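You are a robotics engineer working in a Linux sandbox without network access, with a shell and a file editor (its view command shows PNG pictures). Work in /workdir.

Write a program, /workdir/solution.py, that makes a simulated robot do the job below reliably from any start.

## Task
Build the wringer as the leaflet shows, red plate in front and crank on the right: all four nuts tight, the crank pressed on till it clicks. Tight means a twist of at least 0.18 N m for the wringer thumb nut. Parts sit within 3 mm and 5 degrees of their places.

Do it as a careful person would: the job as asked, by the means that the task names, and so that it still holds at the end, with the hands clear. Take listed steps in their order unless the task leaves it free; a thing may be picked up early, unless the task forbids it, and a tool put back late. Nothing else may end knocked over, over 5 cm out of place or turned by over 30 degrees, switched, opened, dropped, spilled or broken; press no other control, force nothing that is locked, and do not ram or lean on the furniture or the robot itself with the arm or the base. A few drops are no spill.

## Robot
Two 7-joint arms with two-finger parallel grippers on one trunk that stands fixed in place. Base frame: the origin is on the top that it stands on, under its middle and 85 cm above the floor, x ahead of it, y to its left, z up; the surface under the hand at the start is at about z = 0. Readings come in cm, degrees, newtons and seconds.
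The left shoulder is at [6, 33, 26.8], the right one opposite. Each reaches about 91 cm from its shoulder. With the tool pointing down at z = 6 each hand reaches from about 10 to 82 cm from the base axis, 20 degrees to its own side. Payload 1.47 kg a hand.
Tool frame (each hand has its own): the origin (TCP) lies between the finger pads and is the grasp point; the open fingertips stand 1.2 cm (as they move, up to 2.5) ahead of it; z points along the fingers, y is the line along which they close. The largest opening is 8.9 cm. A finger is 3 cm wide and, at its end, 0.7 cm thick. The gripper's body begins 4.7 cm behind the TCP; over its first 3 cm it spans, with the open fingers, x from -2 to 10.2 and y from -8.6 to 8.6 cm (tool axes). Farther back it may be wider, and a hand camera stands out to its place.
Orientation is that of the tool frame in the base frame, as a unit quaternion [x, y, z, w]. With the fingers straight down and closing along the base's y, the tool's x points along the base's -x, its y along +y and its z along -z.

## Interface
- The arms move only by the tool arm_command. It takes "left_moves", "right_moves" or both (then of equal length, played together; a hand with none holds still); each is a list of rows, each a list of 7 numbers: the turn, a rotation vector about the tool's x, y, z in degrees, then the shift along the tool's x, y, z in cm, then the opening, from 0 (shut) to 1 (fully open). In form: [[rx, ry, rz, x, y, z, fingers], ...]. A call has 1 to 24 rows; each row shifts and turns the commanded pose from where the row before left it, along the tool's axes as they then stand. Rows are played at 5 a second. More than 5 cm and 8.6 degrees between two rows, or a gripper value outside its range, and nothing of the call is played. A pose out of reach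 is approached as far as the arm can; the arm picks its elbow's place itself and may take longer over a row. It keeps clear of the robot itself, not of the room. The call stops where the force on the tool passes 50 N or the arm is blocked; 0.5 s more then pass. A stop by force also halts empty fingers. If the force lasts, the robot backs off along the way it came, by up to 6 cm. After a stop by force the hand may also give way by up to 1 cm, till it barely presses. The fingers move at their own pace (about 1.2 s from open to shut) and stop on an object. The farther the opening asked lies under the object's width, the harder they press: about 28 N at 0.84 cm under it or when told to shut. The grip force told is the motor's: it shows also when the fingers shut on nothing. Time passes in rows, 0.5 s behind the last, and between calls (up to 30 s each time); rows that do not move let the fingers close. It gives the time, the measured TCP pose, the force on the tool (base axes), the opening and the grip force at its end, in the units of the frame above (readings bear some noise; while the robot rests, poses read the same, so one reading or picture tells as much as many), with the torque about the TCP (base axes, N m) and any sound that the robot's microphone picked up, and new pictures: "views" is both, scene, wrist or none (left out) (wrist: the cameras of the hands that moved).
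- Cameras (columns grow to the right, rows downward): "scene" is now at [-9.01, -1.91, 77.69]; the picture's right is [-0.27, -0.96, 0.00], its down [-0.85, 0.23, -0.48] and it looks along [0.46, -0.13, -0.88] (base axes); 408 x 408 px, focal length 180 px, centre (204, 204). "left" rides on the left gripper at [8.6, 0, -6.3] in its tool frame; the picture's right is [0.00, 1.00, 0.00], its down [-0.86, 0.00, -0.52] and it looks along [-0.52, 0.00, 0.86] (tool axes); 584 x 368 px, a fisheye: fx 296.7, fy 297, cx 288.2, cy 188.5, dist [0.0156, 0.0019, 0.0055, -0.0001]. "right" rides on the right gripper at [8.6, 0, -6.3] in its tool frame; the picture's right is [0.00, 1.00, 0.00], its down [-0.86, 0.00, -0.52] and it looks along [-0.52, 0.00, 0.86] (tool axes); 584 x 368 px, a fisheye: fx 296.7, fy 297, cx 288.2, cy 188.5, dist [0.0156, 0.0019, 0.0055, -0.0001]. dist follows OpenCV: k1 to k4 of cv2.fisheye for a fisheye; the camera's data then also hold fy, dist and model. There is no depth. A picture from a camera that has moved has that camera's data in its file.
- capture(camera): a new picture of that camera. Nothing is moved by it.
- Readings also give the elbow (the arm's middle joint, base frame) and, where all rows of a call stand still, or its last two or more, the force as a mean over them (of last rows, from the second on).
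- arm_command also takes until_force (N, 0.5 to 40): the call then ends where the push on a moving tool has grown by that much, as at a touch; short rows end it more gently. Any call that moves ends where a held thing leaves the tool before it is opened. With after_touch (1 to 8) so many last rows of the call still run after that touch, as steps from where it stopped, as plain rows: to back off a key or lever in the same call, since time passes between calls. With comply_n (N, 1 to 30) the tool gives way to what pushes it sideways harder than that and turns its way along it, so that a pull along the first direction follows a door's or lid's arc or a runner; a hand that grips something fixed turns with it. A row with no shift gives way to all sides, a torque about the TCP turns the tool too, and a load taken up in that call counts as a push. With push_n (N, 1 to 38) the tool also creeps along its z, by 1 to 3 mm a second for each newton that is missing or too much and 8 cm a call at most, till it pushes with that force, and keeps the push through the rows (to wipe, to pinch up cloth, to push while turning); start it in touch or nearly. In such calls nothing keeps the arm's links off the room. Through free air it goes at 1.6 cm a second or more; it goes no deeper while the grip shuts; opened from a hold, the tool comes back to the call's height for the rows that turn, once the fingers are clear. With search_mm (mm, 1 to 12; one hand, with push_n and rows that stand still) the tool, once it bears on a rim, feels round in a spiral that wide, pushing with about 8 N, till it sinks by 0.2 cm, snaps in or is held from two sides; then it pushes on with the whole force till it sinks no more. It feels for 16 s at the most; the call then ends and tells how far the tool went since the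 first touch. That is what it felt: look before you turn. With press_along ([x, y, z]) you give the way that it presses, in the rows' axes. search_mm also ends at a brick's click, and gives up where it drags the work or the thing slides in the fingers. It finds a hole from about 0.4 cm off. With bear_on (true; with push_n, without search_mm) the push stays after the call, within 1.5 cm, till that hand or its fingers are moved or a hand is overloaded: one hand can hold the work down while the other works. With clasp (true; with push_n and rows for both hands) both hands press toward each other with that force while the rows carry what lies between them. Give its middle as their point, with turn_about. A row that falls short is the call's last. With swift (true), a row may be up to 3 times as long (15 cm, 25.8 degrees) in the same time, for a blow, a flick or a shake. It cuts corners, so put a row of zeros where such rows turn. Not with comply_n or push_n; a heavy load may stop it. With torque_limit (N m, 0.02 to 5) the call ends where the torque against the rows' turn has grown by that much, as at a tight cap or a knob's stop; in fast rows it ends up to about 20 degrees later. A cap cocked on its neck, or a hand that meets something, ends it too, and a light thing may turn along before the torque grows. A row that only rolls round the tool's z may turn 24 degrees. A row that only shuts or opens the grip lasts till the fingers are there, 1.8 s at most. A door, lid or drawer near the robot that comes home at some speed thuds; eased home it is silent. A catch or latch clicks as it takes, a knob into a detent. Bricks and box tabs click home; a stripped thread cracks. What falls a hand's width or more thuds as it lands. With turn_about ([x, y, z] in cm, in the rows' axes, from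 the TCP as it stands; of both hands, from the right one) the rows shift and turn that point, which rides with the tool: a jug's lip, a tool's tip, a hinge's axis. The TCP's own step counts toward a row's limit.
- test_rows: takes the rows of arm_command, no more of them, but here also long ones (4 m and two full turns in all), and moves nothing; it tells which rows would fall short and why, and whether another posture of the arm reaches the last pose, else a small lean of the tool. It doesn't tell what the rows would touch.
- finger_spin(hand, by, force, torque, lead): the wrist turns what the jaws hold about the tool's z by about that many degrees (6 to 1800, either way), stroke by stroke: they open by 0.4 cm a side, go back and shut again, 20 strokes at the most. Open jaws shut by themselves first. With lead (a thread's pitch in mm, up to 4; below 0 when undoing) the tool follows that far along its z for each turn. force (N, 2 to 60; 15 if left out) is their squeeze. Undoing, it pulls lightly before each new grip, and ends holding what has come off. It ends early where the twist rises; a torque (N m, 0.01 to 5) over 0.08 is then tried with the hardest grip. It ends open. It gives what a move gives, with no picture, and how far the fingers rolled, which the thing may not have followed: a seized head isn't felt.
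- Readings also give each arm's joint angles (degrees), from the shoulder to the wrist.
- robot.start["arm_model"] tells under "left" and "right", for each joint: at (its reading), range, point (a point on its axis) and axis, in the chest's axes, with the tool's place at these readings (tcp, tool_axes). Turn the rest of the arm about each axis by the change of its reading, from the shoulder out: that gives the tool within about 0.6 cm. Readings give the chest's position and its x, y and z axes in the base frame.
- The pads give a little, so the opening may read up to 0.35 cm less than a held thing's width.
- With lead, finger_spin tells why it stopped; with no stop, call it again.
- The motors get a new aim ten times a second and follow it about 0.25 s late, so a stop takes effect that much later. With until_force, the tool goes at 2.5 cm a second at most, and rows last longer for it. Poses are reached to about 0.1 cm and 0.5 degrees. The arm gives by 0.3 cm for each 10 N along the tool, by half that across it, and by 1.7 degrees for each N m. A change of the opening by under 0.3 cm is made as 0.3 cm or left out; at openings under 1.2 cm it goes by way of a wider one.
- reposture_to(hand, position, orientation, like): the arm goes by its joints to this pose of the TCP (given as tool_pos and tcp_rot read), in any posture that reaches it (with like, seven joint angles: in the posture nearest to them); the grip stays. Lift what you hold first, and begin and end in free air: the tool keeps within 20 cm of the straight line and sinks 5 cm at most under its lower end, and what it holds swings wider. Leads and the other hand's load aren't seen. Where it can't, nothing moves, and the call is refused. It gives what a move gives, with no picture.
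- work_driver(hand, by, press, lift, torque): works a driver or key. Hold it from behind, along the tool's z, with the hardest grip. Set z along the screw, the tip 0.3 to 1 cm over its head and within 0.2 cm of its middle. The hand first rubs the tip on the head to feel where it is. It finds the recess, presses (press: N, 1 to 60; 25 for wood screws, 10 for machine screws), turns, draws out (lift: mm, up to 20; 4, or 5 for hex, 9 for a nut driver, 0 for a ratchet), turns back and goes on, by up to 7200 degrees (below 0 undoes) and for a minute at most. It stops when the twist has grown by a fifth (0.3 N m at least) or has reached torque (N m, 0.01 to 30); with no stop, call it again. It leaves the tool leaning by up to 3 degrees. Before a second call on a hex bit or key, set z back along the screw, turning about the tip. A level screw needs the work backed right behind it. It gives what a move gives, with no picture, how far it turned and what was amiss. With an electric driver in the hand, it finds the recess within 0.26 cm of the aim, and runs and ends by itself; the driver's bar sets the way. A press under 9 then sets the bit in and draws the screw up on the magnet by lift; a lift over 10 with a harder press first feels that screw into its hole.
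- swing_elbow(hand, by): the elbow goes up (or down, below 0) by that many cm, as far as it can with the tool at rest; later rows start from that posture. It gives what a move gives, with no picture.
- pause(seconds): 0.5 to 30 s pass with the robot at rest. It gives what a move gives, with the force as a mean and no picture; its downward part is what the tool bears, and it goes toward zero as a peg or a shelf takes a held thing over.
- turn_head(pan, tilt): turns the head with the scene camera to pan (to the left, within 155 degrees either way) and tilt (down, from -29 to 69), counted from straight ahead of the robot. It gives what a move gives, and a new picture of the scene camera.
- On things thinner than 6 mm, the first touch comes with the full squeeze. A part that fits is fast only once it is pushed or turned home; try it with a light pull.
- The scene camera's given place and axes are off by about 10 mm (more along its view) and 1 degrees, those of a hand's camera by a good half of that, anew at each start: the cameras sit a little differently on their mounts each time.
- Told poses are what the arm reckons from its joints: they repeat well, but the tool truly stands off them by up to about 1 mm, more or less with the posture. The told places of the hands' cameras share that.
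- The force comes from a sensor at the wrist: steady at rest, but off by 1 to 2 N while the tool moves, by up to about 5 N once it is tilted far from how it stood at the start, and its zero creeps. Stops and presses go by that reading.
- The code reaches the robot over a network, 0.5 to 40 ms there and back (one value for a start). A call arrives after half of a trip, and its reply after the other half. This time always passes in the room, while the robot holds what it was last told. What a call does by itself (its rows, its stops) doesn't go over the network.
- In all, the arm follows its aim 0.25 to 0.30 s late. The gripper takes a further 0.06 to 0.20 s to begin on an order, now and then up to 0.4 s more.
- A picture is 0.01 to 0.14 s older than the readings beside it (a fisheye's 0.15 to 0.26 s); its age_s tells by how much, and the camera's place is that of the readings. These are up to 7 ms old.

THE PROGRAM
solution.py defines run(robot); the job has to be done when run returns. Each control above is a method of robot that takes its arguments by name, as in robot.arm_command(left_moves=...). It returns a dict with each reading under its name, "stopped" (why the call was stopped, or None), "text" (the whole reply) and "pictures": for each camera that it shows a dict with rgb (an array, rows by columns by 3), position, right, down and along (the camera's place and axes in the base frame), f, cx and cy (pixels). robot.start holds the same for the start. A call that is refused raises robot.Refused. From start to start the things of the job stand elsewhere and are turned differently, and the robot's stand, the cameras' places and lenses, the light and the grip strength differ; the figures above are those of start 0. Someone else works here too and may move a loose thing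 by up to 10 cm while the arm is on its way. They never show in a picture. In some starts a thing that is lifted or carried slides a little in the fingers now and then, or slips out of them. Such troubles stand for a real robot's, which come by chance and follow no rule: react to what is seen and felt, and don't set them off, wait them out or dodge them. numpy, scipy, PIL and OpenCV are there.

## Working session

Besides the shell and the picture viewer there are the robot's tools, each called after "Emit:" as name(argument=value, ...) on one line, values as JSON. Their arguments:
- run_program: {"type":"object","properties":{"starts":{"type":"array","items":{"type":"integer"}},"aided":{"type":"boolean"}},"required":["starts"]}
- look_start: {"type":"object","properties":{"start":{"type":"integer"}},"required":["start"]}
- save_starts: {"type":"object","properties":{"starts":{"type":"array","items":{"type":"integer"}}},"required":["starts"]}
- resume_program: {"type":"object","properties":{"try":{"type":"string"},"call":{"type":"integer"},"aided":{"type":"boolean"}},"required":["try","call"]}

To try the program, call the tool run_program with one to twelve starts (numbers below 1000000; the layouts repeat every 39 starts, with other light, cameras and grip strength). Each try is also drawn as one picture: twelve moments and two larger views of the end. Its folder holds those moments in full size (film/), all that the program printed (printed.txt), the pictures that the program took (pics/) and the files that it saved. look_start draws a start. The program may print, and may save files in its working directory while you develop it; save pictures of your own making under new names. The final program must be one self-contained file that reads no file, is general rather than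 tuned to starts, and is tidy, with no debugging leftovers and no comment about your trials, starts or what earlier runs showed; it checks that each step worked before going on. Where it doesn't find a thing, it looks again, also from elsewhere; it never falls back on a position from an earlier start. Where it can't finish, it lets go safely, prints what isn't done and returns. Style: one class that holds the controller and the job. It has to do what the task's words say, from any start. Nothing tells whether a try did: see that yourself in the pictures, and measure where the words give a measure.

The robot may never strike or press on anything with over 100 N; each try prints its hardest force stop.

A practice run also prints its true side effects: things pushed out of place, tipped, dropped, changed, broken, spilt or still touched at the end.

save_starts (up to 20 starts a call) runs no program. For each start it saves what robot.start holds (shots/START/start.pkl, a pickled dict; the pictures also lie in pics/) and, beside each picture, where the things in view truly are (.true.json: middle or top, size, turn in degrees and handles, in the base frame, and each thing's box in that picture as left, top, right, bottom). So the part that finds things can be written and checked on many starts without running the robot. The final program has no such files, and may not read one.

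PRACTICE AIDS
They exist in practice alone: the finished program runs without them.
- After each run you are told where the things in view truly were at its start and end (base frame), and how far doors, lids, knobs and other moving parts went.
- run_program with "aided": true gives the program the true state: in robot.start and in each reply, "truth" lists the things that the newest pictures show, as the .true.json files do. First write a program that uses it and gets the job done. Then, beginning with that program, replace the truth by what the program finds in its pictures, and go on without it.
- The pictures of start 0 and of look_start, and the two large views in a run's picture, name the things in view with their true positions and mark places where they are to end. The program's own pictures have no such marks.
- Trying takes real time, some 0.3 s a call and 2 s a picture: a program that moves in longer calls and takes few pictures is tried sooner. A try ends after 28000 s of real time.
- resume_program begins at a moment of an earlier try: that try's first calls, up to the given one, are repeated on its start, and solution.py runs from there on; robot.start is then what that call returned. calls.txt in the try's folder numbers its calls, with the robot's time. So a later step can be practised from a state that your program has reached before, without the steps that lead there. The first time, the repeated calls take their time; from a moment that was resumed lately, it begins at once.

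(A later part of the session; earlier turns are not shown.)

Emit:
run_program(starts=[1,3,5,7,9,11])

```text
start 1: the program ran to its end; ended at 2767 s after 1149 calls; force stops 0; side effects: none; picture: runs/020_start1/film.png
truly, at the start (base frame, cm): wringer bed middle [32.1, -12.6, 7.8], turned -90.0 degrees; bearing block middle [49.0, 25.7, 2.4], turned 0.0 degrees; blue spring middle [31.5, 23.0, 1.5], turned -90.0 degrees; bearing block middle [43.5, 25.7, 2.4], turned 0.0 degrees; blue spring middle [31.5, 28.2, 1.5], turned -90.0 degrees; pressure plate middle [37.7, 25.7, 0.9], turned 0.0 degrees; black roller middle [36.5, 7.5, 2.5], turned -90.0 degrees; bearing block middle [49.0, -57.7, 2.4], turned 0.0 degrees; blue spring middle [31.5, -55.0, 1.5], turned -90.0 degrees; bearing block middle [43.5, -57.7, 2.4], turned 0.0 degrees; blue spring middle [31.5, -60.2, 1.5], turned -90.0 degrees; pressure plate middle [37.7, -57.7, 0.9], turned 0.0 degrees; cream roller middle [37.2, -39.5, 2.5], turned -90.0 degrees; white drip pan middle [43.0, -47.7, 1.0], turned 0.0 degrees; wringer bridge middle [36.5, 15.7, 1.6], turned 0.0 degrees; wringer thumb nut middle [25.0, 22.7, 1.1], turned -90.0 degrees
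truly, at the end (base frame, cm): wringer bed middle [32.1, -12.6, 7.8], turned -90.0 degrees; bearing block middle [49.2, 25.1, 2.4], turned 0.0 degrees; bearing block middle [43.7, 25.1, 2.4], turned 0.0 degrees; pressure plate middle [37.9, 25.1, 0.9], turned 0.0 degrees; black roller middle [36.9, 6.8, 2.5], turned -90.0 degrees; bearing block middle [49.0, -57.7, 2.4], turned 0.0 degrees; blue spring middle [30.0, -36.7, 1.7], turned -134.0 degrees; bearing block middle [43.6, -57.7, 2.4], turned 180.0 degrees; blue spring middle [31.5, -60.2, 1.5], turned -90.0 degrees; pressure plate middle [37.7, -57.7, 0.9], turned 0.0 degrees; cream roller middle [38.1, -39.5, 2.5], turned -90.0 degrees; white drip pan middle [43.0, -47.7, 1.0], turned 0.0 degrees; wringer bridge middle [36.8, 15.0, 1.6], turned 0.0 degrees; wringer thumb nut middle [25.0, 22.6, 1.1], turned -155.0 degrees; wringer thumb nut middle [46.6, -14.4, 0.7], turned -133.0 degrees; wringer thumb nut middle [25.0, -54.7, 1.1], turned -90.0 degrees
real 2774 ['blo6', 'spr8!', 'nut7'] []

start 3: the program ran to its end; ended at 639 s after 268 calls; force stops 0; side effects: none; picture: runs/020_start3/film.png
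truly, at the start (base frame, cm): wringer bed middle [32.9, -13.7, 7.8], turned -92.0 degrees; bearing block middle [49.0, 25.7, 2.4], turned 0.0 degrees; blue spring middle [31.5, 23.0, 1.5], turned -90.0 degrees; bearing block middle [43.5, 25.7, 2.4], turned 0.0 degrees; blue spring middle [31.5, 28.2, 1.5], turned -90.0 degrees; pressure plate middle [37.7, 25.7, 0.9], turned 0.0 degrees; black roller middle [36.5, 7.5, 2.5], turned -90.0 degrees; bearing block middle [49.0, -57.7, 2.4], turned 0.0 degrees; blue spring middle [31.5, -55.0, 1.5], turned -90.0 degrees; bearing block middle [43.5, -57.7, 2.4], turned 0.0 degrees; blue spring middle [31.5, -60.2, 1.5], turned -90.0 degrees; pressure plate middle [37.7, -57.7, 0.9], turned 0.0 degrees; cream roller middle [37.2, -39.5, 2.5], turned -90.0 degrees; white drip pan middle [43.0, -47.7, 1.0], turned 0.0 degrees; wringer bridge middle [36.5, 15.7, 1.6], turned 0.0 degrees; wringer thumb nut middle [25.0, 22.7, 1.1], turned -90.0 degrees
truly, at the end (base frame, cm): wringer bed middle [32.9, -13.7, 7.8], turned -92.0 degrees; bearing block middle [49.0, 25.7, 2.4], turned 0.0 degrees; blue spring middle [31.5, 23.0, 1.5], turned -90.0 degrees; bearing block middle [43.5, 25.7, 2.4], turned 0.0 degrees; blue spring middle [31.5, 28.2, 1.5], turned -90.0 degrees; pressure plate middle [37.7, 25.7, 0.9], turned 0.0 degrees; black roller middle [36.5, 7.5, 2.5], turned -90.0 degrees; bearing block middle [49.0, -57.7, 2.4], turned 0.0 degrees; blue spring middle [31.5, -55.0, 1.5], turned -90.0 degrees; bearing block middle [43.5, -57.7, 2.4], turned 0.0 degrees; blue spring middle [31.5, -60.2, 1.5], turned -112.0 degrees; pressure plate middle [37.7, -57.7, 0.9], turned 0.0 degrees; cream roller middle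 [37.2, -39.5, 2.5], turned -90.0 degrees; white drip pan middle [43.0, -47.7, 1.0], turned 0.0 degrees; wringer bridge middle [36.5, 15.7, 1.6], turned 0.0 degrees; wringer thumb nut middle [25.0, 22.7, 1.1], turned -90.0 degrees
real 781 ['blo1', 'spr1', 'nut2'] []

start 5: the program ran to its end; ended at 848 s after 355 calls; force stops 0; side effects: none; picture: runs/020_start5/film.png
truly, at the start (base frame, cm): wringer bed middle [31.7, -13.3, 7.8], turned -88.0 degrees; bearing block middle [49.0, 25.7, 2.4], turned 0.0 degrees; blue spring middle [31.5, 23.0, 1.5], turned -90.0 degrees; bearing block middle [43.5, 25.7, 2.4], turned 0.0 degrees; blue spring middle [31.5, 28.2, 1.5], turned -90.0 degrees; pressure plate middle [37.7, 25.7, 0.9], turned 0.0 degrees; black roller middle [36.5, 7.5, 2.5], turned -90.0 degrees; bearing block middle [49.0, -57.7, 2.4], turned 0.0 degrees; blue spring middle [31.5, -55.0, 1.5], turned -90.0 degrees; bearing block middle [43.5, -57.7, 2.4], turned 0.0 degrees; blue spring middle [31.5, -60.2, 1.5], turned -90.0 degrees; pressure plate middle [37.7, -57.7, 0.9], turned 0.0 degrees; cream roller middle [37.3, -39.5, 2.5], turned -90.0 degrees; white drip pan middle [43.0, -47.7, 1.0], turned 0.0 degrees; wringer bridge middle [36.5, 15.7, 1.6], turned 0.0 degrees; wringer thumb nut middle [25.0, 22.7, 1.1], turned -90.0 degrees
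truly, at the end (base frame, cm): wringer bed middle [31.7, -13.3, 7.8], turned -88.0 degrees; bearing block middle [49.0, 25.7, 2.4], turned 0.0 degrees; blue spring middle [31.5, 23.0, 1.5], turned -90.0 degrees; bearing block middle [43.5, 25.6, 2.4], turned 0.0 degrees; blue spring middle [31.5, 28.2, 1.5], turned -90.0 degrees; pressure plate middle [37.7, 25.7, 0.9], turned 0.0 degrees; black roller middle [36.5, 7.5, 2.5], turned -90.0 degrees; bearing block middle [49.1, -57.7, 2.4], turned 0.0 degrees; blue spring middle [30.4, -60.1, 1.5], turned -47.0 degrees; bearing block middle [43.6, -57.6, 2.4], turned 0.0 degrees; blue spring middle [32.3, -60.6, 1.2], turned 74.0 degrees; pressure plate middle [37.8, -57.6, 0.9], turned -1.0 degrees; cream roller middle [37.4, -39.4, 2.5], turned -90.0 degrees; white drip pan middle [43.1, -47.6, 1.0], turned 0.0 degrees; wringer bridge middle [36.5, 15.7, 1.6], turned 0.0 degrees; wringer thumb nut middle [25.0, 22.7, 1.1], turned -90.0 degrees
real 989 ['blo1', 'spr4', 'nut1'] []

start 7: the program ran to its end; ended at 797 s after 338 calls; force stops 0; side effects: none; picture: runs/020_start7/film.png
truly, at the start (base frame, cm): wringer bed middle [31.8, -18.8, 7.8], turned -96.0 degrees; bearing block middle [49.0, 20.7, 2.4], turned 0.0 degrees; blue spring middle [31.5, 18.0, 1.5], turned -90.0 degrees; bearing block middle [43.5, 20.7, 2.4], turned 0.0 degrees; blue spring middle [31.4, 28.7, 1.1], turned 166.0 degrees; pressure plate middle [37.7, 20.7, 0.9], turned 0.0 degrees; black roller middle [36.5, 2.5, 2.5], turned -90.0 degrees; bearing block middle [49.0, -62.7, 2.4], turned 0.0 degrees; blue spring middle [31.5, -60.0, 1.5], turned -90.0 degrees; bearing block middle [43.5, -62.7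, 2.4], turned 0.0 degrees; blue spring middle [31.5, -65.2, 1.5], turned -90.0 degrees; pressure plate middle [37.7, -62.7, 0.9], turned 0.0 degrees; cream roller middle [37.2, -44.5, 2.5], turned -90.0 degrees; white drip pan middle [43.0, -52.7, 1.0], turned 0.0 degrees; wringer bridge middle [36.5, 10.7, 1.6], turned 0.0 degrees; wringer thumb nut middle [25.0, 17.7, 1.1], turned -90.0 degrees
truly, at the end (base frame, cm): wringer bed middle [31.8, -18.8, 7.8], turned -96.0 degrees; bearing block middle [49.0, 20.7, 2.4], turned 0.0 degrees; blue spring middle [31.5, 18.0, 1.5], turned -90.0 degrees; bearing block middle [43.5, 20.7, 2.4], turned 0.0 degrees; blue spring middle [31.1, 28.7, 1.1], turned -86.0 degrees; pressure plate middle [37.7, 20.7, 0.9], turned 0.0 degrees; black roller middle [36.5, 2.5, 2.5], turned -90.0 degrees; bearing block middle [49.0, -62.7, 2.4], turned 0.0 degrees; blue spring middle [31.5, -60.0, 1.5], turned -90.0 degrees; bearing block middle [43.5, -62.8, 2.4], turned 0.0 degrees; blue spring middle [31.5, -65.2, 1.5], turned -90.0 degrees; pressure plate middle [37.7, -62.7, 0.9], turned 0.0 degrees; cream roller middle [37.2, -44.5, 2.5], turned -90.0 degrees; white drip pan middle [43.0, -52.7, 1.0], turned 0.0 degrees; wringer bridge middle [36.5, 10.7, 1.6], turned 0.0 degrees; wringer thumb nut middle [25.0, 17.7, 1.1], turned -90.0 degrees
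real 924 ['blo1', 'spr3', 'nut2'] []

start 9: the program ran to its end; ended at 1757 s after 1040 calls; force stops 0; side effects: none; picture: runs/020_start9/film.png
truly, at the start (base frame, cm): wringer bed middle [32.0, -13.5, 7.8], turned -90.0 degrees; bearing block middle [49.0, 25.7, 2.4], turned 0.0 degrees; blue spring middle [31.5, 23.0, 1.5], turned -90.0 degrees; bearing block middle [43.5, 25.7, 2.4], turned 0.0 degrees; blue spring middle [31.5, 28.2, 1.5], turned -90.0 degrees; pressure plate middle [37.7, 25.7, 0.9], turned 0.0 degrees; black roller middle [36.5, 7.5, 2.5], turned -90.0 degrees; bearing block middle [49.0, -57.7, 2.4], turned 0.0 degrees; blue spring middle [31.5, -55.0, 1.5], turned -90.0 degrees; bearing block middle [43.5, -57.7, 2.4], turned 0.0 degrees; blue spring middle [31.5, -60.2, 1.5], turned -90.0 degrees; pressure plate middle [37.7, -57.7, 0.9], turned 0.0 degrees; cream roller middle [37.2, -39.5, 2.5], turned -90.0 degrees; white drip pan middle [43.0, -47.7, 1.0], turned 0.0 degrees; wringer bridge middle [36.5, 15.7, 1.6], turned 0.0 degrees; wringer thumb nut middle [23.5, 23.2, 1.1], turned -30.0 degrees
truly, at the end (base frame, cm): wringer bed middle [32.0, -13.5, 7.8], turned -90.0 degrees; bearing block middle [49.0, 25.7, 2.4], turned 0.0 degrees; blue spring middle [31.5, 23.0, 1.5], turned -90.0 degrees; bearing block middle [46.0, -17.3, 2.0], turned 89.0 degrees; blue spring middle [31.5, 28.2, 1.5], turned -90.0 degrees; pressure plate middle [35.6, 27.1, 0.9], turned -31.0 degrees; black roller middle [36.6, 7.8, 2.7], turned -92.0 degrees; bearing block middle [49.0, -57.7, 2.4], turned 0.0 degrees; blue spring middle [31.5, -55.0, 1.5], turned -90.0 degrees; bearing block middle [43.5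, -57.7, 2.4], turned 0.0 degrees; blue spring middle [31.5, -60.2, 1.5], turned 114.0 degrees; pressure plate middle [37.7, -57.7, 0.9], turned 0.0 degrees; cream roller middle [37.2, -39.5, 2.5], turned -90.0 degrees; white drip pan middle [43.0, -47.7, 1.0], turned 0.0 degrees; wringer bridge middle [36.2, 15.5, 1.6], turned -1.0 degrees; wringer thumb nut middle [23.5, 23.2, 1.1], turned -30.0 degrees
real 1890 ['blo8!', 'spr7', 'nut2'] []

start 11: the program ran to its end; ended at 3362 s after 1521 calls; force stops 0; side effects: none; picture: runs/020_start11/film.png
truly, at the start (base frame, cm): wringer bed middle [32.2, -8.0, 7.8], turned -86.0 degrees; bearing block middle [49.0, 30.7, 2.4], turned 0.0 degrees; blue spring middle [31.5, 28.0, 1.5], turned -90.0 degrees; bearing block middle [43.5, 30.7, 2.4], turned 0.0 degrees; blue spring middle [31.5, 33.2, 1.5], turned -90.0 degrees; pressure plate middle [37.7, 30.7, 0.9], turned 0.0 degrees; black roller middle [36.5, 12.5, 2.5], turned -90.0 degrees; bearing block middle [48.6, -51.6, 2.4], turned 3.0 degrees; blue spring middle [31.0, -49.8, 1.5], turned -87.0 degrees; bearing block middle [43.2, -51.9, 2.4], turned 3.0 degrees; blue spring middle [31.3, -55.0, 1.5], turned -87.0 degrees; pressure plate middle [37.4, -52.2, 0.9], turned 3.0 degrees; cream roller middle [36.0, -34.0, 2.5], turned -87.0 degrees; white drip pan middle [42.2, -41.9, 1.0], turned 3.0 degrees; wringer bridge middle [36.5, 20.7, 1.6], turned 0.0 degrees; wringer thumb nut middle [25.0, 27.7, 1.1], turned -90.0 degrees
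truly, at the end (base frame, cm): wringer bed middle [32.2, -8.0, 7.8], turned -86.0 degrees; bearing block middle [49.3, 30.1, 2.4], turned 0.0 degrees; bearing block middle [45.6, -3.3, 2.0], turned 93.0 degrees; pressure plate middle [38.0, 30.0, 0.9], turned 0.0 degrees; black roller middle [36.9, 11.8, 2.5], turned -90.0 degrees; bearing block middle [48.6, -51.6, 2.4], turned 3.0 degrees; blue spring middle [45.3, 0.9, 0.8], turned 3.0 degrees; bearing block middle [43.2, -51.9, 2.4], turned 3.0 degrees; blue spring middle [31.3, -55.0, 1.5], turned -87.0 degrees; pressure plate middle [37.4, -52.2, 0.9], turned 3.0 degrees; cream roller middle [36.0, -34.0, 2.5], turned -87.0 degrees; white drip pan middle [42.2, -41.9, 1.0], turned 3.0 degrees; wringer bridge middle [36.8, 20.0, 1.6], turned 0.0 degrees; wringer thumb nut middle [48.9, -15.5, 0.7], turned 98.0 degrees; wringer thumb nut middle [25.0, 32.7, 1.1], turned -86.0 degrees; wringer thumb nut middle [24.5, -49.8, 1.1], turned -87.0 degrees
real 3211 ['blo4', 'spr8!', 'nut8!'] []
```

```bash
cd /workdir && cat > lg.py <<'E'
import sys,re
# lg.py run [from-pattern] [n]
t=open(f'runs/{sys.argv[1]}/log.txt').read().split('\n'); 
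i=next(k for k,l in enumerate(t) if l.startswith('== '+sys.argv[2])) if len(sys.argv)>2 else 0
n=int(sys.argv[3]) if len(sys.argv)>3 else 60
out=[]
for l in t[i:]:
    if l.startswith('==') and out: break
    if ' mount ' in l or l.startswith(('    left','    right')) or 'in hand' in l: continue
    l=re.sub(r'(sighted|found|bed|placed) \[[^\]]*\]',r'\1',l); l=re.sub(r' +',' ',l).replace('[ ','[').replace(' ]',']')
    out.append(l[:150])
print('\n'.join(out[:n]))
E
python lg.py 020_start1 block; python lg.py 020_start9 block 70
```

```text
== block -1 call 72 real 371
 [72|v22] grip right True 7.6 0 [43.44 -57.66 4.59] 180.0 179.96 1.0
 [76|v23] found e0.97 h1.00 t0.97 s1.00 [-0.02 -0.06 -0.]
 [80|v23] gripped right 7.6 [0.02 -0.04 -0.01] [0.6 0.1 0.4]
 [text] 83 heard: thud, thud
dropped block 12 17 [34.8 -32.78 19.85] call 84
 [103|v30] sighted e0.75 h0.46 t1.00 s1.00 159.09 [18.46 -26.68 0.97] 92.27
 [103|v30] grip right False 3.98 -8 [18.24 -25.76 2.69] 283.11 172.0 1.0
 [text] 108 right hand out of reach, approached as far as the arm can: row 8 (row 8: joint 2, 4 at its end (1 is at the shoulder); short by 0.6 cm and
 [text] 109 right hand out of reach, approached as far as the arm can: row 2 (row 2: joint 2, 4 at its end (1 is at the shoulder); short by 0.5 cm and
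 [text] 110 right hand out of reach, approached as far as the arm can: row 2 (row 2: joint 2, 4 at its end (1 is at the shoulder); short by 0.4 cm and
 [text] 111 right hand out of reach, approached as far as the arm can: row 2 (row 2: joint 2, 4 at its end (1 is at the shoulder); short by 0.5 cm and
 [text] 112 right hand out of reach, approached as far as the arm can: row 2 (row 2: joint 2, 4 at its end (1 is at the shoulder); short by 0.5 cm and
 [text] 113 right hand out of reach, approached as far as the arm can: row 4 (row 4: joint 2, 4 at its end (1 is at the shoulder); short by 0.4 cm and
Trying again: the fingers did not get down to the block
 [stop] 116 stopped in row 6 (right hand): the arm was blocked (arm near the robot's body)
Trying again: the right arm was stopped
 [138|v38] sighted e0.46 h0.28 t1.00 s1.00 22.8 [18.69 -26.59 1.6] 52.98
 [246|v71] grip right False 7.56 44.97 [17.91 -26.76 2.2] 12.46 172.0 1.0
 [text] 247 right hand out of reach, approached as far as the arm can: row 16 (row 16: the arm would meet the robot's body; short by 1.2 cm and 4.0 de
 [text] 248 right hand out of reach, approached as far as the arm can: row 1 (row 1: the arm would meet the robot's body; short by 0.5 cm and 1.0 degr
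 [text] 249 right hand out of reach, approached as far as the arm can: row 1 (row 1: the arm would meet the robot's body; short by 0.5 cm and 1.0 degr
 [text] 250 right hand out of reach, approached as far as the arm can: row 1 (row 1: the arm would meet the robot's body; short by 0.4 cm and 0.0 degr
 [text] 251 right hand out of reach, approached as far as the arm can: row 1 (row 1: the arm would meet the robot's body; short by 0.4 cm and 0.0 degr
 [text] 252 right hand out of reach, approached as far as the arm can: row 1 (row 1: the arm would meet the robot's body; short by 0.4 cm and 0.0 degr
 [text] 253 right hand out of reach, approached as far as the arm can: row 1 (row 1: the arm would meet the robot's body; short by 0.4 cm and 0.0 degr
 [text] 254 right hand out of reach, approached as far as the arm can: row 1 (row 1: the arm would meet the robot's body; short by 0.4 cm and 0.0 degr
 [text] 255 right hand out of reach, approached as far as the arm can: row 1 (row 1: the arm would meet the robot's body; short by 0.4 cm and 0.0 degr
 [text] 256 right hand out of reach, approached as far as the arm can: row 1 (row 1: the arm would meet the robot's body; short by 0.4 cm and 0.0 degr
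 [text] 257 right hand out of reach, approached as far as the arm can: row 1 (row 1: the arm would meet the robot's body; short by 0.4 cm and 0.0 degr
 [text] 258 right hand out of reach, approached as far as the arm can: row 1 (row 1: the arm would meet the robot's body; short by 0.5 cm and 1.0 degr
 [text] 259 right hand out of reach, approached as far as the arm can: row 1 (row 1: the arm would meet the robot's body; short by 0.4 cm and 1.0 degr
 [text] 260 right hand out of reach, approached as far as the arm can: row 1 (row 1: the arm would meet the robot's body; short by 0.4 cm and 1.0 degr
 [text] 261 right hand out of reach, approached as far as the arm can: row 1 (row 1: the arm would meet the robot's body; short by 0.4 cm and 1.0 degr
 [text] 262 right hand out of reach, approached as far as the arm can: row 1 (row 1: the arm would meet the robot's body; short by 0.4 cm and 1.0 degr
 [text] 263 right hand out of reach, approached as far as the arm can: row 1 (row 1: the arm would meet the robot's body; short by 0.5 cm and 0.0 degr
 [text] 264 right hand out of reach, approached as far as the arm can: row 1 (row 1: the arm would meet the robot's body; short by 0.5 cm and 0.0 degr
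 [text] 265 right hand out of reach, approached as far as the arm can: row 1 (row 1: the arm would meet the robot's body; short by 0.4 cm and 0.0 degr
 [text] 266 right hand out of reach, approached as far as the arm can: row 1 (row 1: the arm would meet the robot's body; short by 0.4 cm and 0.0 degr
 [text] 267 right hand out of reach, approached as far as the arm can: row 1 (row 1: the arm would meet the robot's body; short by 0.4 cm and 0.0 degr
 [text] 268 right hand out of reach, approached as far as the arm can: row 1 (row 1: the arm would meet the robot's body; short by 0.4 cm and 0.0 degr
 [text] 269 right hand out of reach, approached as far as the arm can: row 1 (row 1: the arm would meet the robot's body; short by 0.4 cm and 0.0 degr
 [text] 270 right hand out of reach, approached as far as the arm can: row 1 (row 1: the arm would meet the robot's body; short by 0.4 cm and 0.0 degr
 [text] 271 right hand out of reach, approached as far as the arm can: row 1 (row 1: the arm would meet the robot's body; short by 0.4 cm and 0.0 degr
 [text] 272 right hand out of reach, approached as far as the arm can: row 1 (row 1: the arm would meet the robot's body; short by 0.4 cm and 0.0 degr
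 [text] 273 right hand out of reach, approached as far as the arm can: row 1 (row 1: the arm would meet the robot's body; short by 0.4 cm and 0.0 degr
 [text] 274 right hand out of reach, approached as far as the arm can: row 1 (row 1: the arm would meet the robot's body; short by 0.4 cm and 0.0 degr
 [text] 275 right hand out of reach, approached as far as the arm can: row 1 (row 1: the arm would meet the robot's body; short by 0.4 cm and 0.0 degr
 [text] 276 right hand out of reach, approached as far as the arm can: row 1 (row 1: the arm would meet the robot's body; short by 0.4 cm and 0.0 degr
Trying again: the fingers did not get down to the block
 [303|v78] sighted e0.41 h0.43 t0.90 s1.00 -23.22 [19.55 -26.53 1.48] 124.81
 [332|v87] sighted e0.76 h0.51 t1.00 s1.00 165.37 [18.42 -26.67 0.93] 90.98
 [332|v87] grip right False 3.94 -28 [18.38 -26.52 2.93] 282.44 152.0 1.0
 [343|v87] gripped right 3.88 [0.03 0.03 0.04] [0. 0.7 0.7]
 [349|v87] set down -28 [-0.01 -0.06 2.53] [0.27 -0.05 0.27] [0.4 0.5 -2.6]
 [371|v93] sighted e0.71 h0.45 t1.00 s1.00 153.57 [45.24 -9.2 1.01] 90.51
 [371|v93] grip right False 7.56 70 [45.28 -8.35 2.] 267.56 172.0 1.0
 [379|v93] gripped right 7.6 [-0.04 0.02 -0.04] [-0.5 -0.4 2.6]
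 [385|v93] set down 70 [-0.01 0.05 0.01] [-0.23 -0.23 0.] [-0.4 0.1 -2.8]
 [408|v99] sighted e0.96 h1.00 t0.99 s1.00 216.77 [45.65 -5.03 2.] 0.0
== block 1 call 72 real 369
 [72|v22] grip left True 7.6 0 [43.48 25.66 4.59] 180.0 179.98 1.0
 [78|v23] found e0.97 h1.00 t0.96 s1.00 [-0.06 -0.01 0.]
 [86|v23] gripped left 7.6 [-0.08 -0.03 -0.02] [-1. -0.4 1.1]
dropped block 8 17 [38.7 14.09 19.85] call 90
 [109|v30] sighted e0.74 h0.57 t0.97 s1.00 173.61 [50.75 18.49 2.33] 89.85
 [109|v30] grip left False 7.56 70 [50.74 19.33 3.31] 270.43 172.0 0.6
 [120|v30] gripped left 7.6 [-0.02 -0.02 0.03] [1. -0.1 -0.2]
 [128|v30] set down 70 [0.36 -0.08 0.1] [0.4 0.4 0.78] [-0.2 0.4 -3.2]
 [text] 132 left hand out of reach, approached as far as the arm can: row 7 (row 7: the arm is stretched; short by 0.1 cm and 4.0 degrees)
 [text] 133 left hand out of reach, approached as far as the arm can: row 1 (row 1: the arm is stretched; short by 0.3 cm and 5.0 degrees)
 [text] 134 left hand out of reach, approached as far as the arm can: row 1 (row 1: the arm is stretched; short by 0.3 cm and 5.0 degrees)
 [text] 135 left hand out of reach, approached as far as the arm can: row 1 (row 1: the arm is stretched; short by 0.3 cm and 5.0 degrees)
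 [text] 136 left hand out of reach, approached as far as the arm can: row 1 (row 1: the arm is stretched; short by 0.3 cm and 5.0 degrees)
 [text] 137 left hand out of reach, approached as far as the arm can: row 1 (row 1: the arm is stretched; short by 0.3 cm and 5.0 degrees)
 [text] 139 left hand out of reach, approached as far as the arm can: row 8 (row 8: the arm is stretched; short by 0.2 cm and 5.0 degrees)
 [text] 140 left hand out of reach, approached as far as the arm can: row 1 (row 1: the arm is stretched; short by 0.3 cm and 2.0 degrees)
 [text] 141 left hand out of reach, approached as far as the arm can: row 2 (row 2: the arm is stretched; short by 0.3 cm and 3.0 degrees)
 [text] 142 left hand out of reach, approached as far as the arm can: row 1 (row 1: the arm is stretched; short by 0.3 cm and 3.0 degrees)
 [text] 143 left hand out of reach, approached as far as the arm can: row 1 (row 1: the arm is stretched; short by 0.3 cm and 3.0 degrees)
 [text] 144 left hand out of reach, approached as far as the arm can: row 1 (row 1: the arm is stretched; short by 0.4 cm and 3.0 degrees)
 [text] 146 left hand out of reach, approached as far as the arm can: row 6 (row 6: the arm is stretched; short by 0.1 cm and 7.0 degrees)
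 [text] 147 left hand out of reach, approached as far as the arm can: row 2 (row 2: the arm is stretched; short by 0.2 cm and 7.0 degrees)
 [text] 148 left hand out of reach, approached as far as the arm can: row 1 (row 1: the arm is stretched; short by 0.2 cm and 3.0 degrees)
 [text] 149 left hand out of reach, approached as far as the arm can: row 1 (row 1: joint 7 at its end (1 is at the shoulder); short by 0.2 cm and 3.0
 [text] 150 left hand out of reach, approached as far as the arm can: row 1 (row 1: joint 7 at its end (1 is at the shoulder); short by 0.2 cm and 5.0
 [text] 151 left hand out of reach, approached as far as the arm can: row 1 (row 1: joint 7 at its end (1 is at the shoulder); short by 0.2 cm and 5.0
 [text] 153 left hand out of reach, approached as far as the arm can: row 2 (row 2: joint 7 at its end (1 is at the shoulder); short by 0.2 cm and 4.0
 [text] 154 left hand out of reach, approached as far as the arm can: row 2 (row 2: the arm is stretched; short by 0.2 cm and 3.0 degrees)
 [text] 155 left hand out of reach, approached as far as the arm can: row 1 (row 1: the arm is stretched; short by 0.2 cm and 4.0 degrees)
 [text] 156 left hand out of reach, approached as far as the arm can: row 1 (row 1: the arm is stretched; short by 0.2 cm and 3.0 degrees)
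 [text] 157 left hand out of reach, approached as far as the arm can: row 1 (row 1: the arm is stretched; short by 0.2 cm and 5.0 degrees)
 [text] 158 left hand out of reach, approached as far as the arm can: row 1 (row 1: the arm is stretched; short by 0.2 cm and 6.0 degrees)
 [text] 160 left hand out of reach, approached as far as the arm can: row 1 (row 1: the arm is stretched; short by 0.7 cm and 0.0 degrees)
 [text] 161 left hand out of reach, approached as far as the arm can: row 1 (row 1: the arm is stretched; short by 0.5 cm and 2.0 degrees)
 [text] 162 left hand out of reach, approached as far as the arm can: row 1 (row 1: the arm is stretched; short by 0.4 cm and 1.0 degrees)
 [text] 163 left hand out of reach, approached as far as the arm can: row 1 (row 1: the arm is stretched; short by 0.3 cm and 1.0 degrees)
 [text] 164 left hand out of reach, approached as far as the arm can: row 1 (row 1: the arm is stretched; short by 0.4 cm and 1.0 degrees)
 [text] 165 left hand out of reach, approached as far as the arm can: row 1 (row 1: the arm is stretched; short by 0.4 cm and 1.0 degrees)
 [text] 167 left hand out of reach, approached as far as the arm can: row 1 (row 1: the arm is stretched; short by 0.7 cm and 0.0 degrees)
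 [text] 168 left hand out of reach, approached as far as the arm can: row 2 (row 2: the arm is stretched; short by 0.2 cm and 3.0 degrees)
 [text] 169 left hand out of reach, approached as far as the arm can: row 1 (row 1: the arm is stretched; short by 0.3 cm and 3.0 degrees)
 [text] 170 left hand out of reach, approached as far as the arm can: row 1 (row 1: the arm is stretched; short by 0.2 cm and 5.0 degrees)
 [text] 171 left hand out of reach, approached as far as the arm can: row 1 (row 1: joint 7 at its end (1 is at the shoulder); short by 0.3 cm and 4.0
 [text] 172 left hand out of reach, approached as far as the arm can: row 1 (row 1: joint 7 at its end (1 is at the shoulder); short by 0.2 cm and 3.0
 [173|v36] sighted e0.95 h1.00 t0.99 s1.00 190.9 [45.92 -17.32 2.02] 0.0
 [173|v36] grip left True 7.6 0 [45.92 -17.32 4.26] 89.27 180.0 1.0
 [text] 174 left hand out of reach, approached as far as the arm can: row 1 (row 1: joint 6, 7 at its end (1 is at the shoulder); short by 0.8 cm and 
 [text] 175 left hand out of reach, approached as far as the arm can: row 2 (row 2: joint 6, 7 at its end (1 is at the shoulder); short by 0.5 cm and 
 [text] 176 left hand out of reach, approached as far as the arm can: row 1 (row 1: joint 6 at its end (1 is at the shoulder); short by 0.4 cm and 2.0
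 [text] 177 left hand out of reach, approached as far as the arm can: row 2 (row 2: joint 6 at its end (1 is at the shoulder); short by 0.4 cm and 2.0
 [text] 178 left hand out of reach, approached as far as the arm can: row 3 (row 3: joint 6 at its end (1 is at the shoulder); short by 0.5 cm and 2.0
 [text] 179 left hand out of reach, approached as far as the arm can: row 2 (row 2: joint 6 at its end (1 is at the shoulder); short by 0.5 cm and 2.0
 [text] 180 left hand out of reach, approached as far as the arm can: row 2 (row 2: joint 6 at its end (1 is at the shoulder); short by 0.5 cm and 2.0
 [text] 181 left hand out of reach, approached as far as the arm can: row 4 (row 4: joint 6 at its end (1 is at the shoulder); short by 0.4 cm and 2.0
 [text] 183 left hand out of reach, approached as far as the arm can: row 1 (row 1: joint 6 at its end (1 is at the shoulder); short by 0.5 cm and 2.0
 [184|v37] found e0.92 h1.00 t1.00 s1.00 [-0.04 0.03 -0.06]
 [text] 185 left hand out of reach, approached as far as the arm can: row 1 (row 1: joint 6 at its end (1 is at the shoulder); short by 0.5 cm and 5.0
 [text] 186 left hand out of reach, approached as far as the arm can: row 1 (row 1: joint 6 at its end (1 is at the shoulder); short by 0.4 cm and 4.0
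 [text] 187 left hand out of reach, approached as far as the arm can: row 1 (row 1: joint 6 at its end (1 is at the shoulder); short by 0.5 cm and 4.0
 [text] 188 left hand out of reach, approached as far as the arm can: row 1 (row 1: joint 6 at its end (1 is at the shoulder); short by 0.4 cm and 4.0
 [text] 189 left hand out of reach, approached as far as the arm can: row 1 (row 1: joint 6 at its end (1 is at the shoulder); short by 0.4 cm and 3.0
 [text] 190 left hand out of reach, approached as far as the arm can: row 2 (row 2: joint 6 at its end (1 is at the shoulder); short by 0.5 cm and 1.0
 [text] 191 left hand out of reach, approached as far as the arm can: row 2 (row 2: joint 6 at its end (1 is at the shoulder); short by 0.3 cm and 1.0
 [text] 192 left hand out of reach, approached as far as the arm can: row 2 (row 2: joint 6 at its end (1 is at the shoulder); short by 0.4 cm and 1.0
 [text] 193 left hand out of reach, approached as far as the arm can: row 2 (row 2: joint 6 at its end (1 is at the shoulder); short by 0.4 cm and 1.0
 [text] 194 left hand out of reach, approached as far as the arm can: row 2 (row 2: joint 6 at its end (1 is at the shoulder); short by 0.5 cm and 1.0
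 [text] 195 left hand out of reach, approached as far as the arm can: row 2 (row 2: joint 6 at its end (1 is at the shoulder); short by 0.5 cm and 1.0
 [text] 196 left hand out of reach, approached as far as the arm can: row 2 (row 2: joint 6 at its end (1 is at the shoulder); short by 0.5 cm and 1.0
 [text] 198 left hand out of reach, approached as far as the arm can: row 22 (row 22: the arm is stretched; short by 0.5 cm and 1.0 degrees)
```

```bash
cd /workdir && cat > lg.py <<'E'
import sys,re
# lg.py run [from-pattern] [n]
t=open(f'runs/{sys.argv[1]}/log.txt').read().split('\n'); 
i=next(k for k,l in enumerate(t) if l.startswith('== '+sys.argv[2])) if len(sys.argv)>2 else 0
n=int(sys.argv[3]) if len(sys.argv)>3 else 60
out=[];short=0
for l in t[i:]:
    if l.startswith('==') and out: break
    if ' mount ' in l or l.startswith(('    left','    right')) or 'in hand' in l: continue
    if 'out of reach' in l:
        short+=1
        if short==1: out.append(' short '+l.split()[1]+' '+l[l.rfind('(row'):][:70] if '(row' in l else l[:90])
        continue
    if short>1: out[-1]+=f' x{short}'
    short=0
    l=re.sub(r'(sighted|found|bed|placed) \[[^\]]*\]',r'\1',l); l=re.sub(r' +',' ',l).replace('[ ','[').replace(' ]',']')
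    out.append(l[:130])
print('\n'.join(out[:n]))
E
python lg.py 020_start1 spring; python lg.py 020_start1 nut; python lg.py 020_start5 spring;  python lg.py 020_start7 spring
```

```text
== spring -1 call 426 real 1122
 [426|v101] grip right True 1.65 0 [31.46 -54.99 3.53] 135.0 180.0 1.0
 [430|v102] found e0.89 h0.81 t1.00 s1.00 [-0. -0.01 0.]
 [438|v102] gripped right 1.64 [0.03 -0.04 -0.07] [0.1 0.4 0.]
 [text] 443 heard: thud
dropped spring 14 14 [29.55 -24.24 20.87] call 444
 [453|v106] sighted e0.27 h0.46 t0.00 s0.88 -45.62 [29.6 -24.22 11.98] 0.71
 [463|v109] sighted e0.95 h0.98 t0.93 s0.96 83.18 [29.8 -36.6 1.78] 23.6
 [463|v109] grip right False 1.77 14.3 [29.44 -35.74 3.37] 294.51 172.0 -0.5
Trying again: the right hand met something on its way
 [490|v116] sighted e0.93 h1.00 t0.95 s0.95 83.12 [30.02 -36.58 1.73] 27.49
 [490|v116] grip right False 1.61 19.46 [30.47 -35.76 3.31] 240.89 172.0 -1.0
Trying again: the right hand met something on its way
 [517|v123] sighted e0.92 h1.00 t0.95 s0.95 73.75 [30.06 -36.59 1.72] 27.86
 [517|v123] grip right False 1.97 17.01 [30.78 -36. 3.29] 219.38 172.0 -1.0
Trying again: the right hand met something on its way
 [544|v130] sighted e0.91 h1.00 t0.96 s0.95 79.72 [30.05 -36.6 1.72] 28.68
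 [544|v130] grip right False 1.64 20.57 [30.47 -35.77 3.3] 242.05 172.0 -0.5
Trying again: the right hand met something on its way
 [571|v137] sighted e0.91 h0.96 t0.95 s0.93 75.54 [30.04 -36.67 1.78] 31.46
 [571|v137] grip right False 1.82 22.63 [30.15 -35.75 3.35] 263.12 172.0 -0.15
Trying again: the fingers did not get down to the spring
 [604|v144] sighted e0.89 h0.98 t0.97 s0.95 68.69 [30.02 -36.59 1.68] 28.08
 [604|v144] grip right False 1.86 18.8 [30.13 -35.67 3.26] 263.53 172.0 -0.15
Trying again: the fingers did not get down to the spring
 [633|v151] sighted e0.91 h1.00 t0.96 s0.95 76.27 [30.03 -36.61 1.74] 27.69
 [633|v151] grip right False 1.95 -2.87 [30.07 -36.57 3.54] 218.78 152.0 -1.0
Trying again: the right hand met something on its way
 [660|v158] sighted e0.87 h0.94 t0.96 s0.94 71.15 [29.92 -36.63 1.69] 30.18
 [660|v158] grip right False 2.33 -8 [30.49 -37.37 3.25] 127.74 172.0 -1.0
Trying again: the right hand met something on its way
RESULT spring -1 gave up 8 530s
== nut 1 call 667 real 1651
 [667|v159] grip left True 2.6 0 [24.83 22.63 3.51] 105.0 180.0 1.0
 [671|v160] found e0.97 h1.00 t1.00 s1.00 [0.12 0.11 0.]
 [679|v160] gripped left 2.6 [-0.04 -0.1 0.02] [-0.6 0.2 0.]
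 [text] 684 heard: thud
dropped nut 13 22 [27.44 9.25 20.92] call 685
 [704|v167] sighted e0.87 h1.00 t1.00 s1.00 123.93 [30.62 12.46 0.86] 179.38
 [704|v167] grip left False 2.6 -28 [30.62 12.94 3.45] 269.99 152.0 0.3
 [714|v167] gripped left 2.65 [0.02 0. -0.05] [-0.7 0.4 0.1]
 short 716 (row 24: the arm is stretched; short by 0.9 cm and 4.0 degrees) x13
 [732|v167] set down -28 [-0.87 2.01 -0.02] [-2.49 0.71 -5.13] [-0.3 0.2 0.1]
 short 735 (row 3: the arm is stretched; short by 3.0 cm and 0.0 degrees) x2
 [754|v173] sighted e0.90 h1.00 t1.00 s1.00 126.25 [44.77 -14.69 0.43] 179.61
 [754|v173] grip left False 2.6 70 [45.28 -15.59 2.8] 119.38 172.0 1.0
 [764|v173] gripped left 2.65 [0.05 -0.07 0.03] [-0.7 0.1 -0.1]
 [770|v173] set down 70 [0.03 -0.06 -0.04] [-0.06 0.13 -0.02] [-0.7 0.6 0.3]
 [792|v179] sighted e0.55 h0.52 t0.69 s1.00 13.94 [46.32 -16.31 0.69] 142.16
 [823|v188] sighted e0.51 h0.64 t0.86 s0.74 15.75 [24.82 -54.97 1.73] 58.97
 [852|v197] sighted e0.95 h1.00 t0.98 s0.87 86.7 [24.98 28.44 1.55] 12.41
 [852|v197] grip left False 2.72 -4.86 [25.92 28.45 3.23] 181.03 172.0 0.6
 [864|v197] gripped left 2.67 [-0.07 0.08 0.59] [-0.8 0.5 0.4]
 [870|v197] set down -4.86 [-0. -0.04 2.46] [0.24 -0.25 0.06] [-0.3 0.1 0.2]
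 [894|v203] sighted e0.90 h1.00 t1.00 s1.00 132.49 [44.18 -20.17 0.42] 179.1
 [894|v203] grip left False 2.6 70 [44.7 -21.08 2.79] 120.0 172.0 1.0
 short 895 (row 17: the arm is stretched; short by 0.2 cm and 6.0 degrees)
 [901|v203] gripped left 2.65 [0.07 -0.03 0.02] [-0.4 0. 0.2]
 short 903 (row 5: the arm is stretched; short by 2.1 cm and 0.0 degrees)
 [907|v203] set down 70 [0.07 -0.04 2.39] [-0.28 -0.09 0.02] [-0.5 0.6 0.2]
 [929|v209] sighted e0.59 h0.50 t0.94 s1.00 29.66 [46.12 -16.29 2.23] 127.31
 [960|v218] sighted e0.49 h0.14 t0.93 s0.60 10.59 [25.03 -54.57 1.51] 69.92
 [1022|v236] sighted e0.50 h0.70 t0.83 s0.74 15.8 [24.84 -60.15 1.72] 56.69
 [1051|v245] grip left False 2.65 70 [46.41 -17.16 3.76] 108.64 172.0 1.0
 [1063|v245] gripped left 2.65 [0.03 -0.05 0.08] [-0.6 -0.3 0.3]
 [stop] 1068 stopped in row 7 (left hand): the arm was blocked (forearm on something outside)
 [stop] 1069 stopped in row 11 (left hand): the arm was blocked (forearm on something outside)
 [1069|v245] set down 70 [0.47 -0.38 4.45] [0.11 1.37 1.28] [-0.8 0.6 -1.2]
 [1091|v251] sighted e0.96 h1.00 t1.00 s1.00 99.36 [46.3 -17.48 1.] 0.0
 [1091|v251] grip left True 2.6 0 [46.3 -17.48 3.12] 135.0 180.0 1.0
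 [1095|v252] found e0.95 h1.00 t1.00 s1.00 [0. 0.02 -0.01]
Trying again: the fingers did not get down to the nut
 [1124|v259] sighted e0.94 h1.00 t1.00 s1.00 99.29 [46.33 -17.44 1.01] 0.0
 [1124|v259] grip left True 2.6 0 [46.33 -17.44 3.14] 105.0 180.0 1.0
 [1128|v260] found e0.98 h1.00 t1.00 s1.00 [-0.01 0.02 -0.02]
 [1136|v260] gripped left 2.65 [-0.08 0.05 0.04] [-0.7 0. 0.4]
RESULT nut 1 ok 7 1088s

== spring -1 call 124 real 468
 [124|v32] grip right True 1.65 0 [31.43 -60.21 3.53] 135.0 180.0 1.0
 [128|v33] found e0.91 h0.88 t1.00 s1.00 [0.06 0.04 0.]
 [136|v33] gripped right 1.63 [0.02 0.01 -0.08] [0.2 -0.2 0.]
 [text] 141 heard: thud
dropped spring 12 17 [33.77 -34.36 20.93] call 142
 [161|v40] sighted e0.69 h0.64 t0.99 s0.99 46.88 [26.97 -52.91 1.02] 75.8
 [161|v40] grip right False 2.3 -8 [27.93 -52.93 2.82] 179.03 172.0 -0.15
 [170|v40] gripped right 2.21 [-0.04 0.08 1.22] [-0.1 -0.2 0.1]
 [177|v40] set down -8 [0.04 -0.02 -0.4] [0.03 0.53 -0.38] [-0.2 -0.3 0.3]
 [199|v46] sighted e0.60 h0.31 t0.94 s1.00 41.33 [45.15 -8.84 0.72] 84.35
 [199|v46] grip right False 1.58 70 [45.19 -9.84 2.81] 92.04 172.0 1.0
 [210|v46] gripped right 1.54 [0. -0.02 -0.07] [0.1 -0.6 0.2]
 [stop] 217 stopped in row 2 (right hand): the arm was blocked (forearm on something outside)
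 [stop] 218 stopped in row 10 (right hand): the arm was blocked (forearm on something outside)
 [218|v46] set down 70 [0.15 0.15 2.07] [-0.18 -0.01 -2.07] [0. -0.6 -0.2]
 [241|v52] sighted e0.66 h0.51 t0.93 s1.00 36.91 [44.31 -11.33 0.7] 80.24
 [241|v52] grip right False 1.59 70 [44.41 -12.33 2.81] 95.85 172.0 1.0
 [253|v52] gripped right 1.54 [-0.07 0.03 0.08] [0.2 -0.2 0.2]
 [260|v52] set down 70 [0.04 0. 0.14] [0.09 0.2 -0.2] [0. -0.6 1.]
 [283|v58] sighted e0.88 h0.98 t0.94 s1.00 78.45 [45.06 -9.22 1.1] 0.0
 [283|v58] grip right True 1.65 0 [45.06 -9.22 3.08] 210.0 180.0 1.0
 [287|v59] found e0.96 h1.00 t0.96 s1.00 [0.03 0. 0.05]
 [293|v59] gripped right 1.63 [-0.03 -0.03 -0.07] [0.6 -0.6 1.1]
RESULT spring -1 ok 4 377s
== spring 1 call 122 real 470
 [122|v32] grip left True 1.65 0 [31.29 28.62 3.13] 165.0 179.99 1.0
 [126|v33] found e0.81 h0.81 t1.00 s1.00 [0.1 0.03 0.]
Trying again: the fingers did not get down to the spring
 [155|v40] sighted e0.97 h0.98 t0.97 s1.00 91.98 [31.38 28.66 1.1] 0.0
 [155|v40] grip left True 1.65 0 [31.38 28.66 3.08] 195.0 180.0 1.0
 [159|v41] found e0.88 h0.94 t1.00 s1.00 [-0.01 0.01 0.05]
 [163|v41] gripped left 1.59 [0.02 0.05 -0.01] [-0.1 -0.6 0.3]
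 [text] 168 heard: thud
dropped spring 6 17 [31.19 22.09 20.87] call 169
 [188|v48] sighted e0.96 h0.96 t0.99 s1.00 90.21 [30.89 28.54 1.07] 0.0
 [188|v48] grip left True 1.65 0 [30.89 28.54 3.05] 195.0 180.0 1.0
 [192|v49] found e0.82 h0.75 t1.00 s1.00 [0.03 -0.02 0.08]
Trying again: the fingers did not get down to the spring
 [221|v56] sighted e0.95 h0.96 t0.99 s1.00 90.35 [30.92 28.53 1.07] 0.0
 [221|v56] grip left True 1.65 0 [30.92 28.53 3.05] 135.0 180.0 1.0
 [225|v57] found e0.81 h0.62 t1.00 s1.00 [0.2 -0.19 0.48]
 [234|v57] gripped left 1.63 [0.04 0.02 0.21] [0.1 0.2 0.6]
RESULT spring 1 ok 3 224s
```

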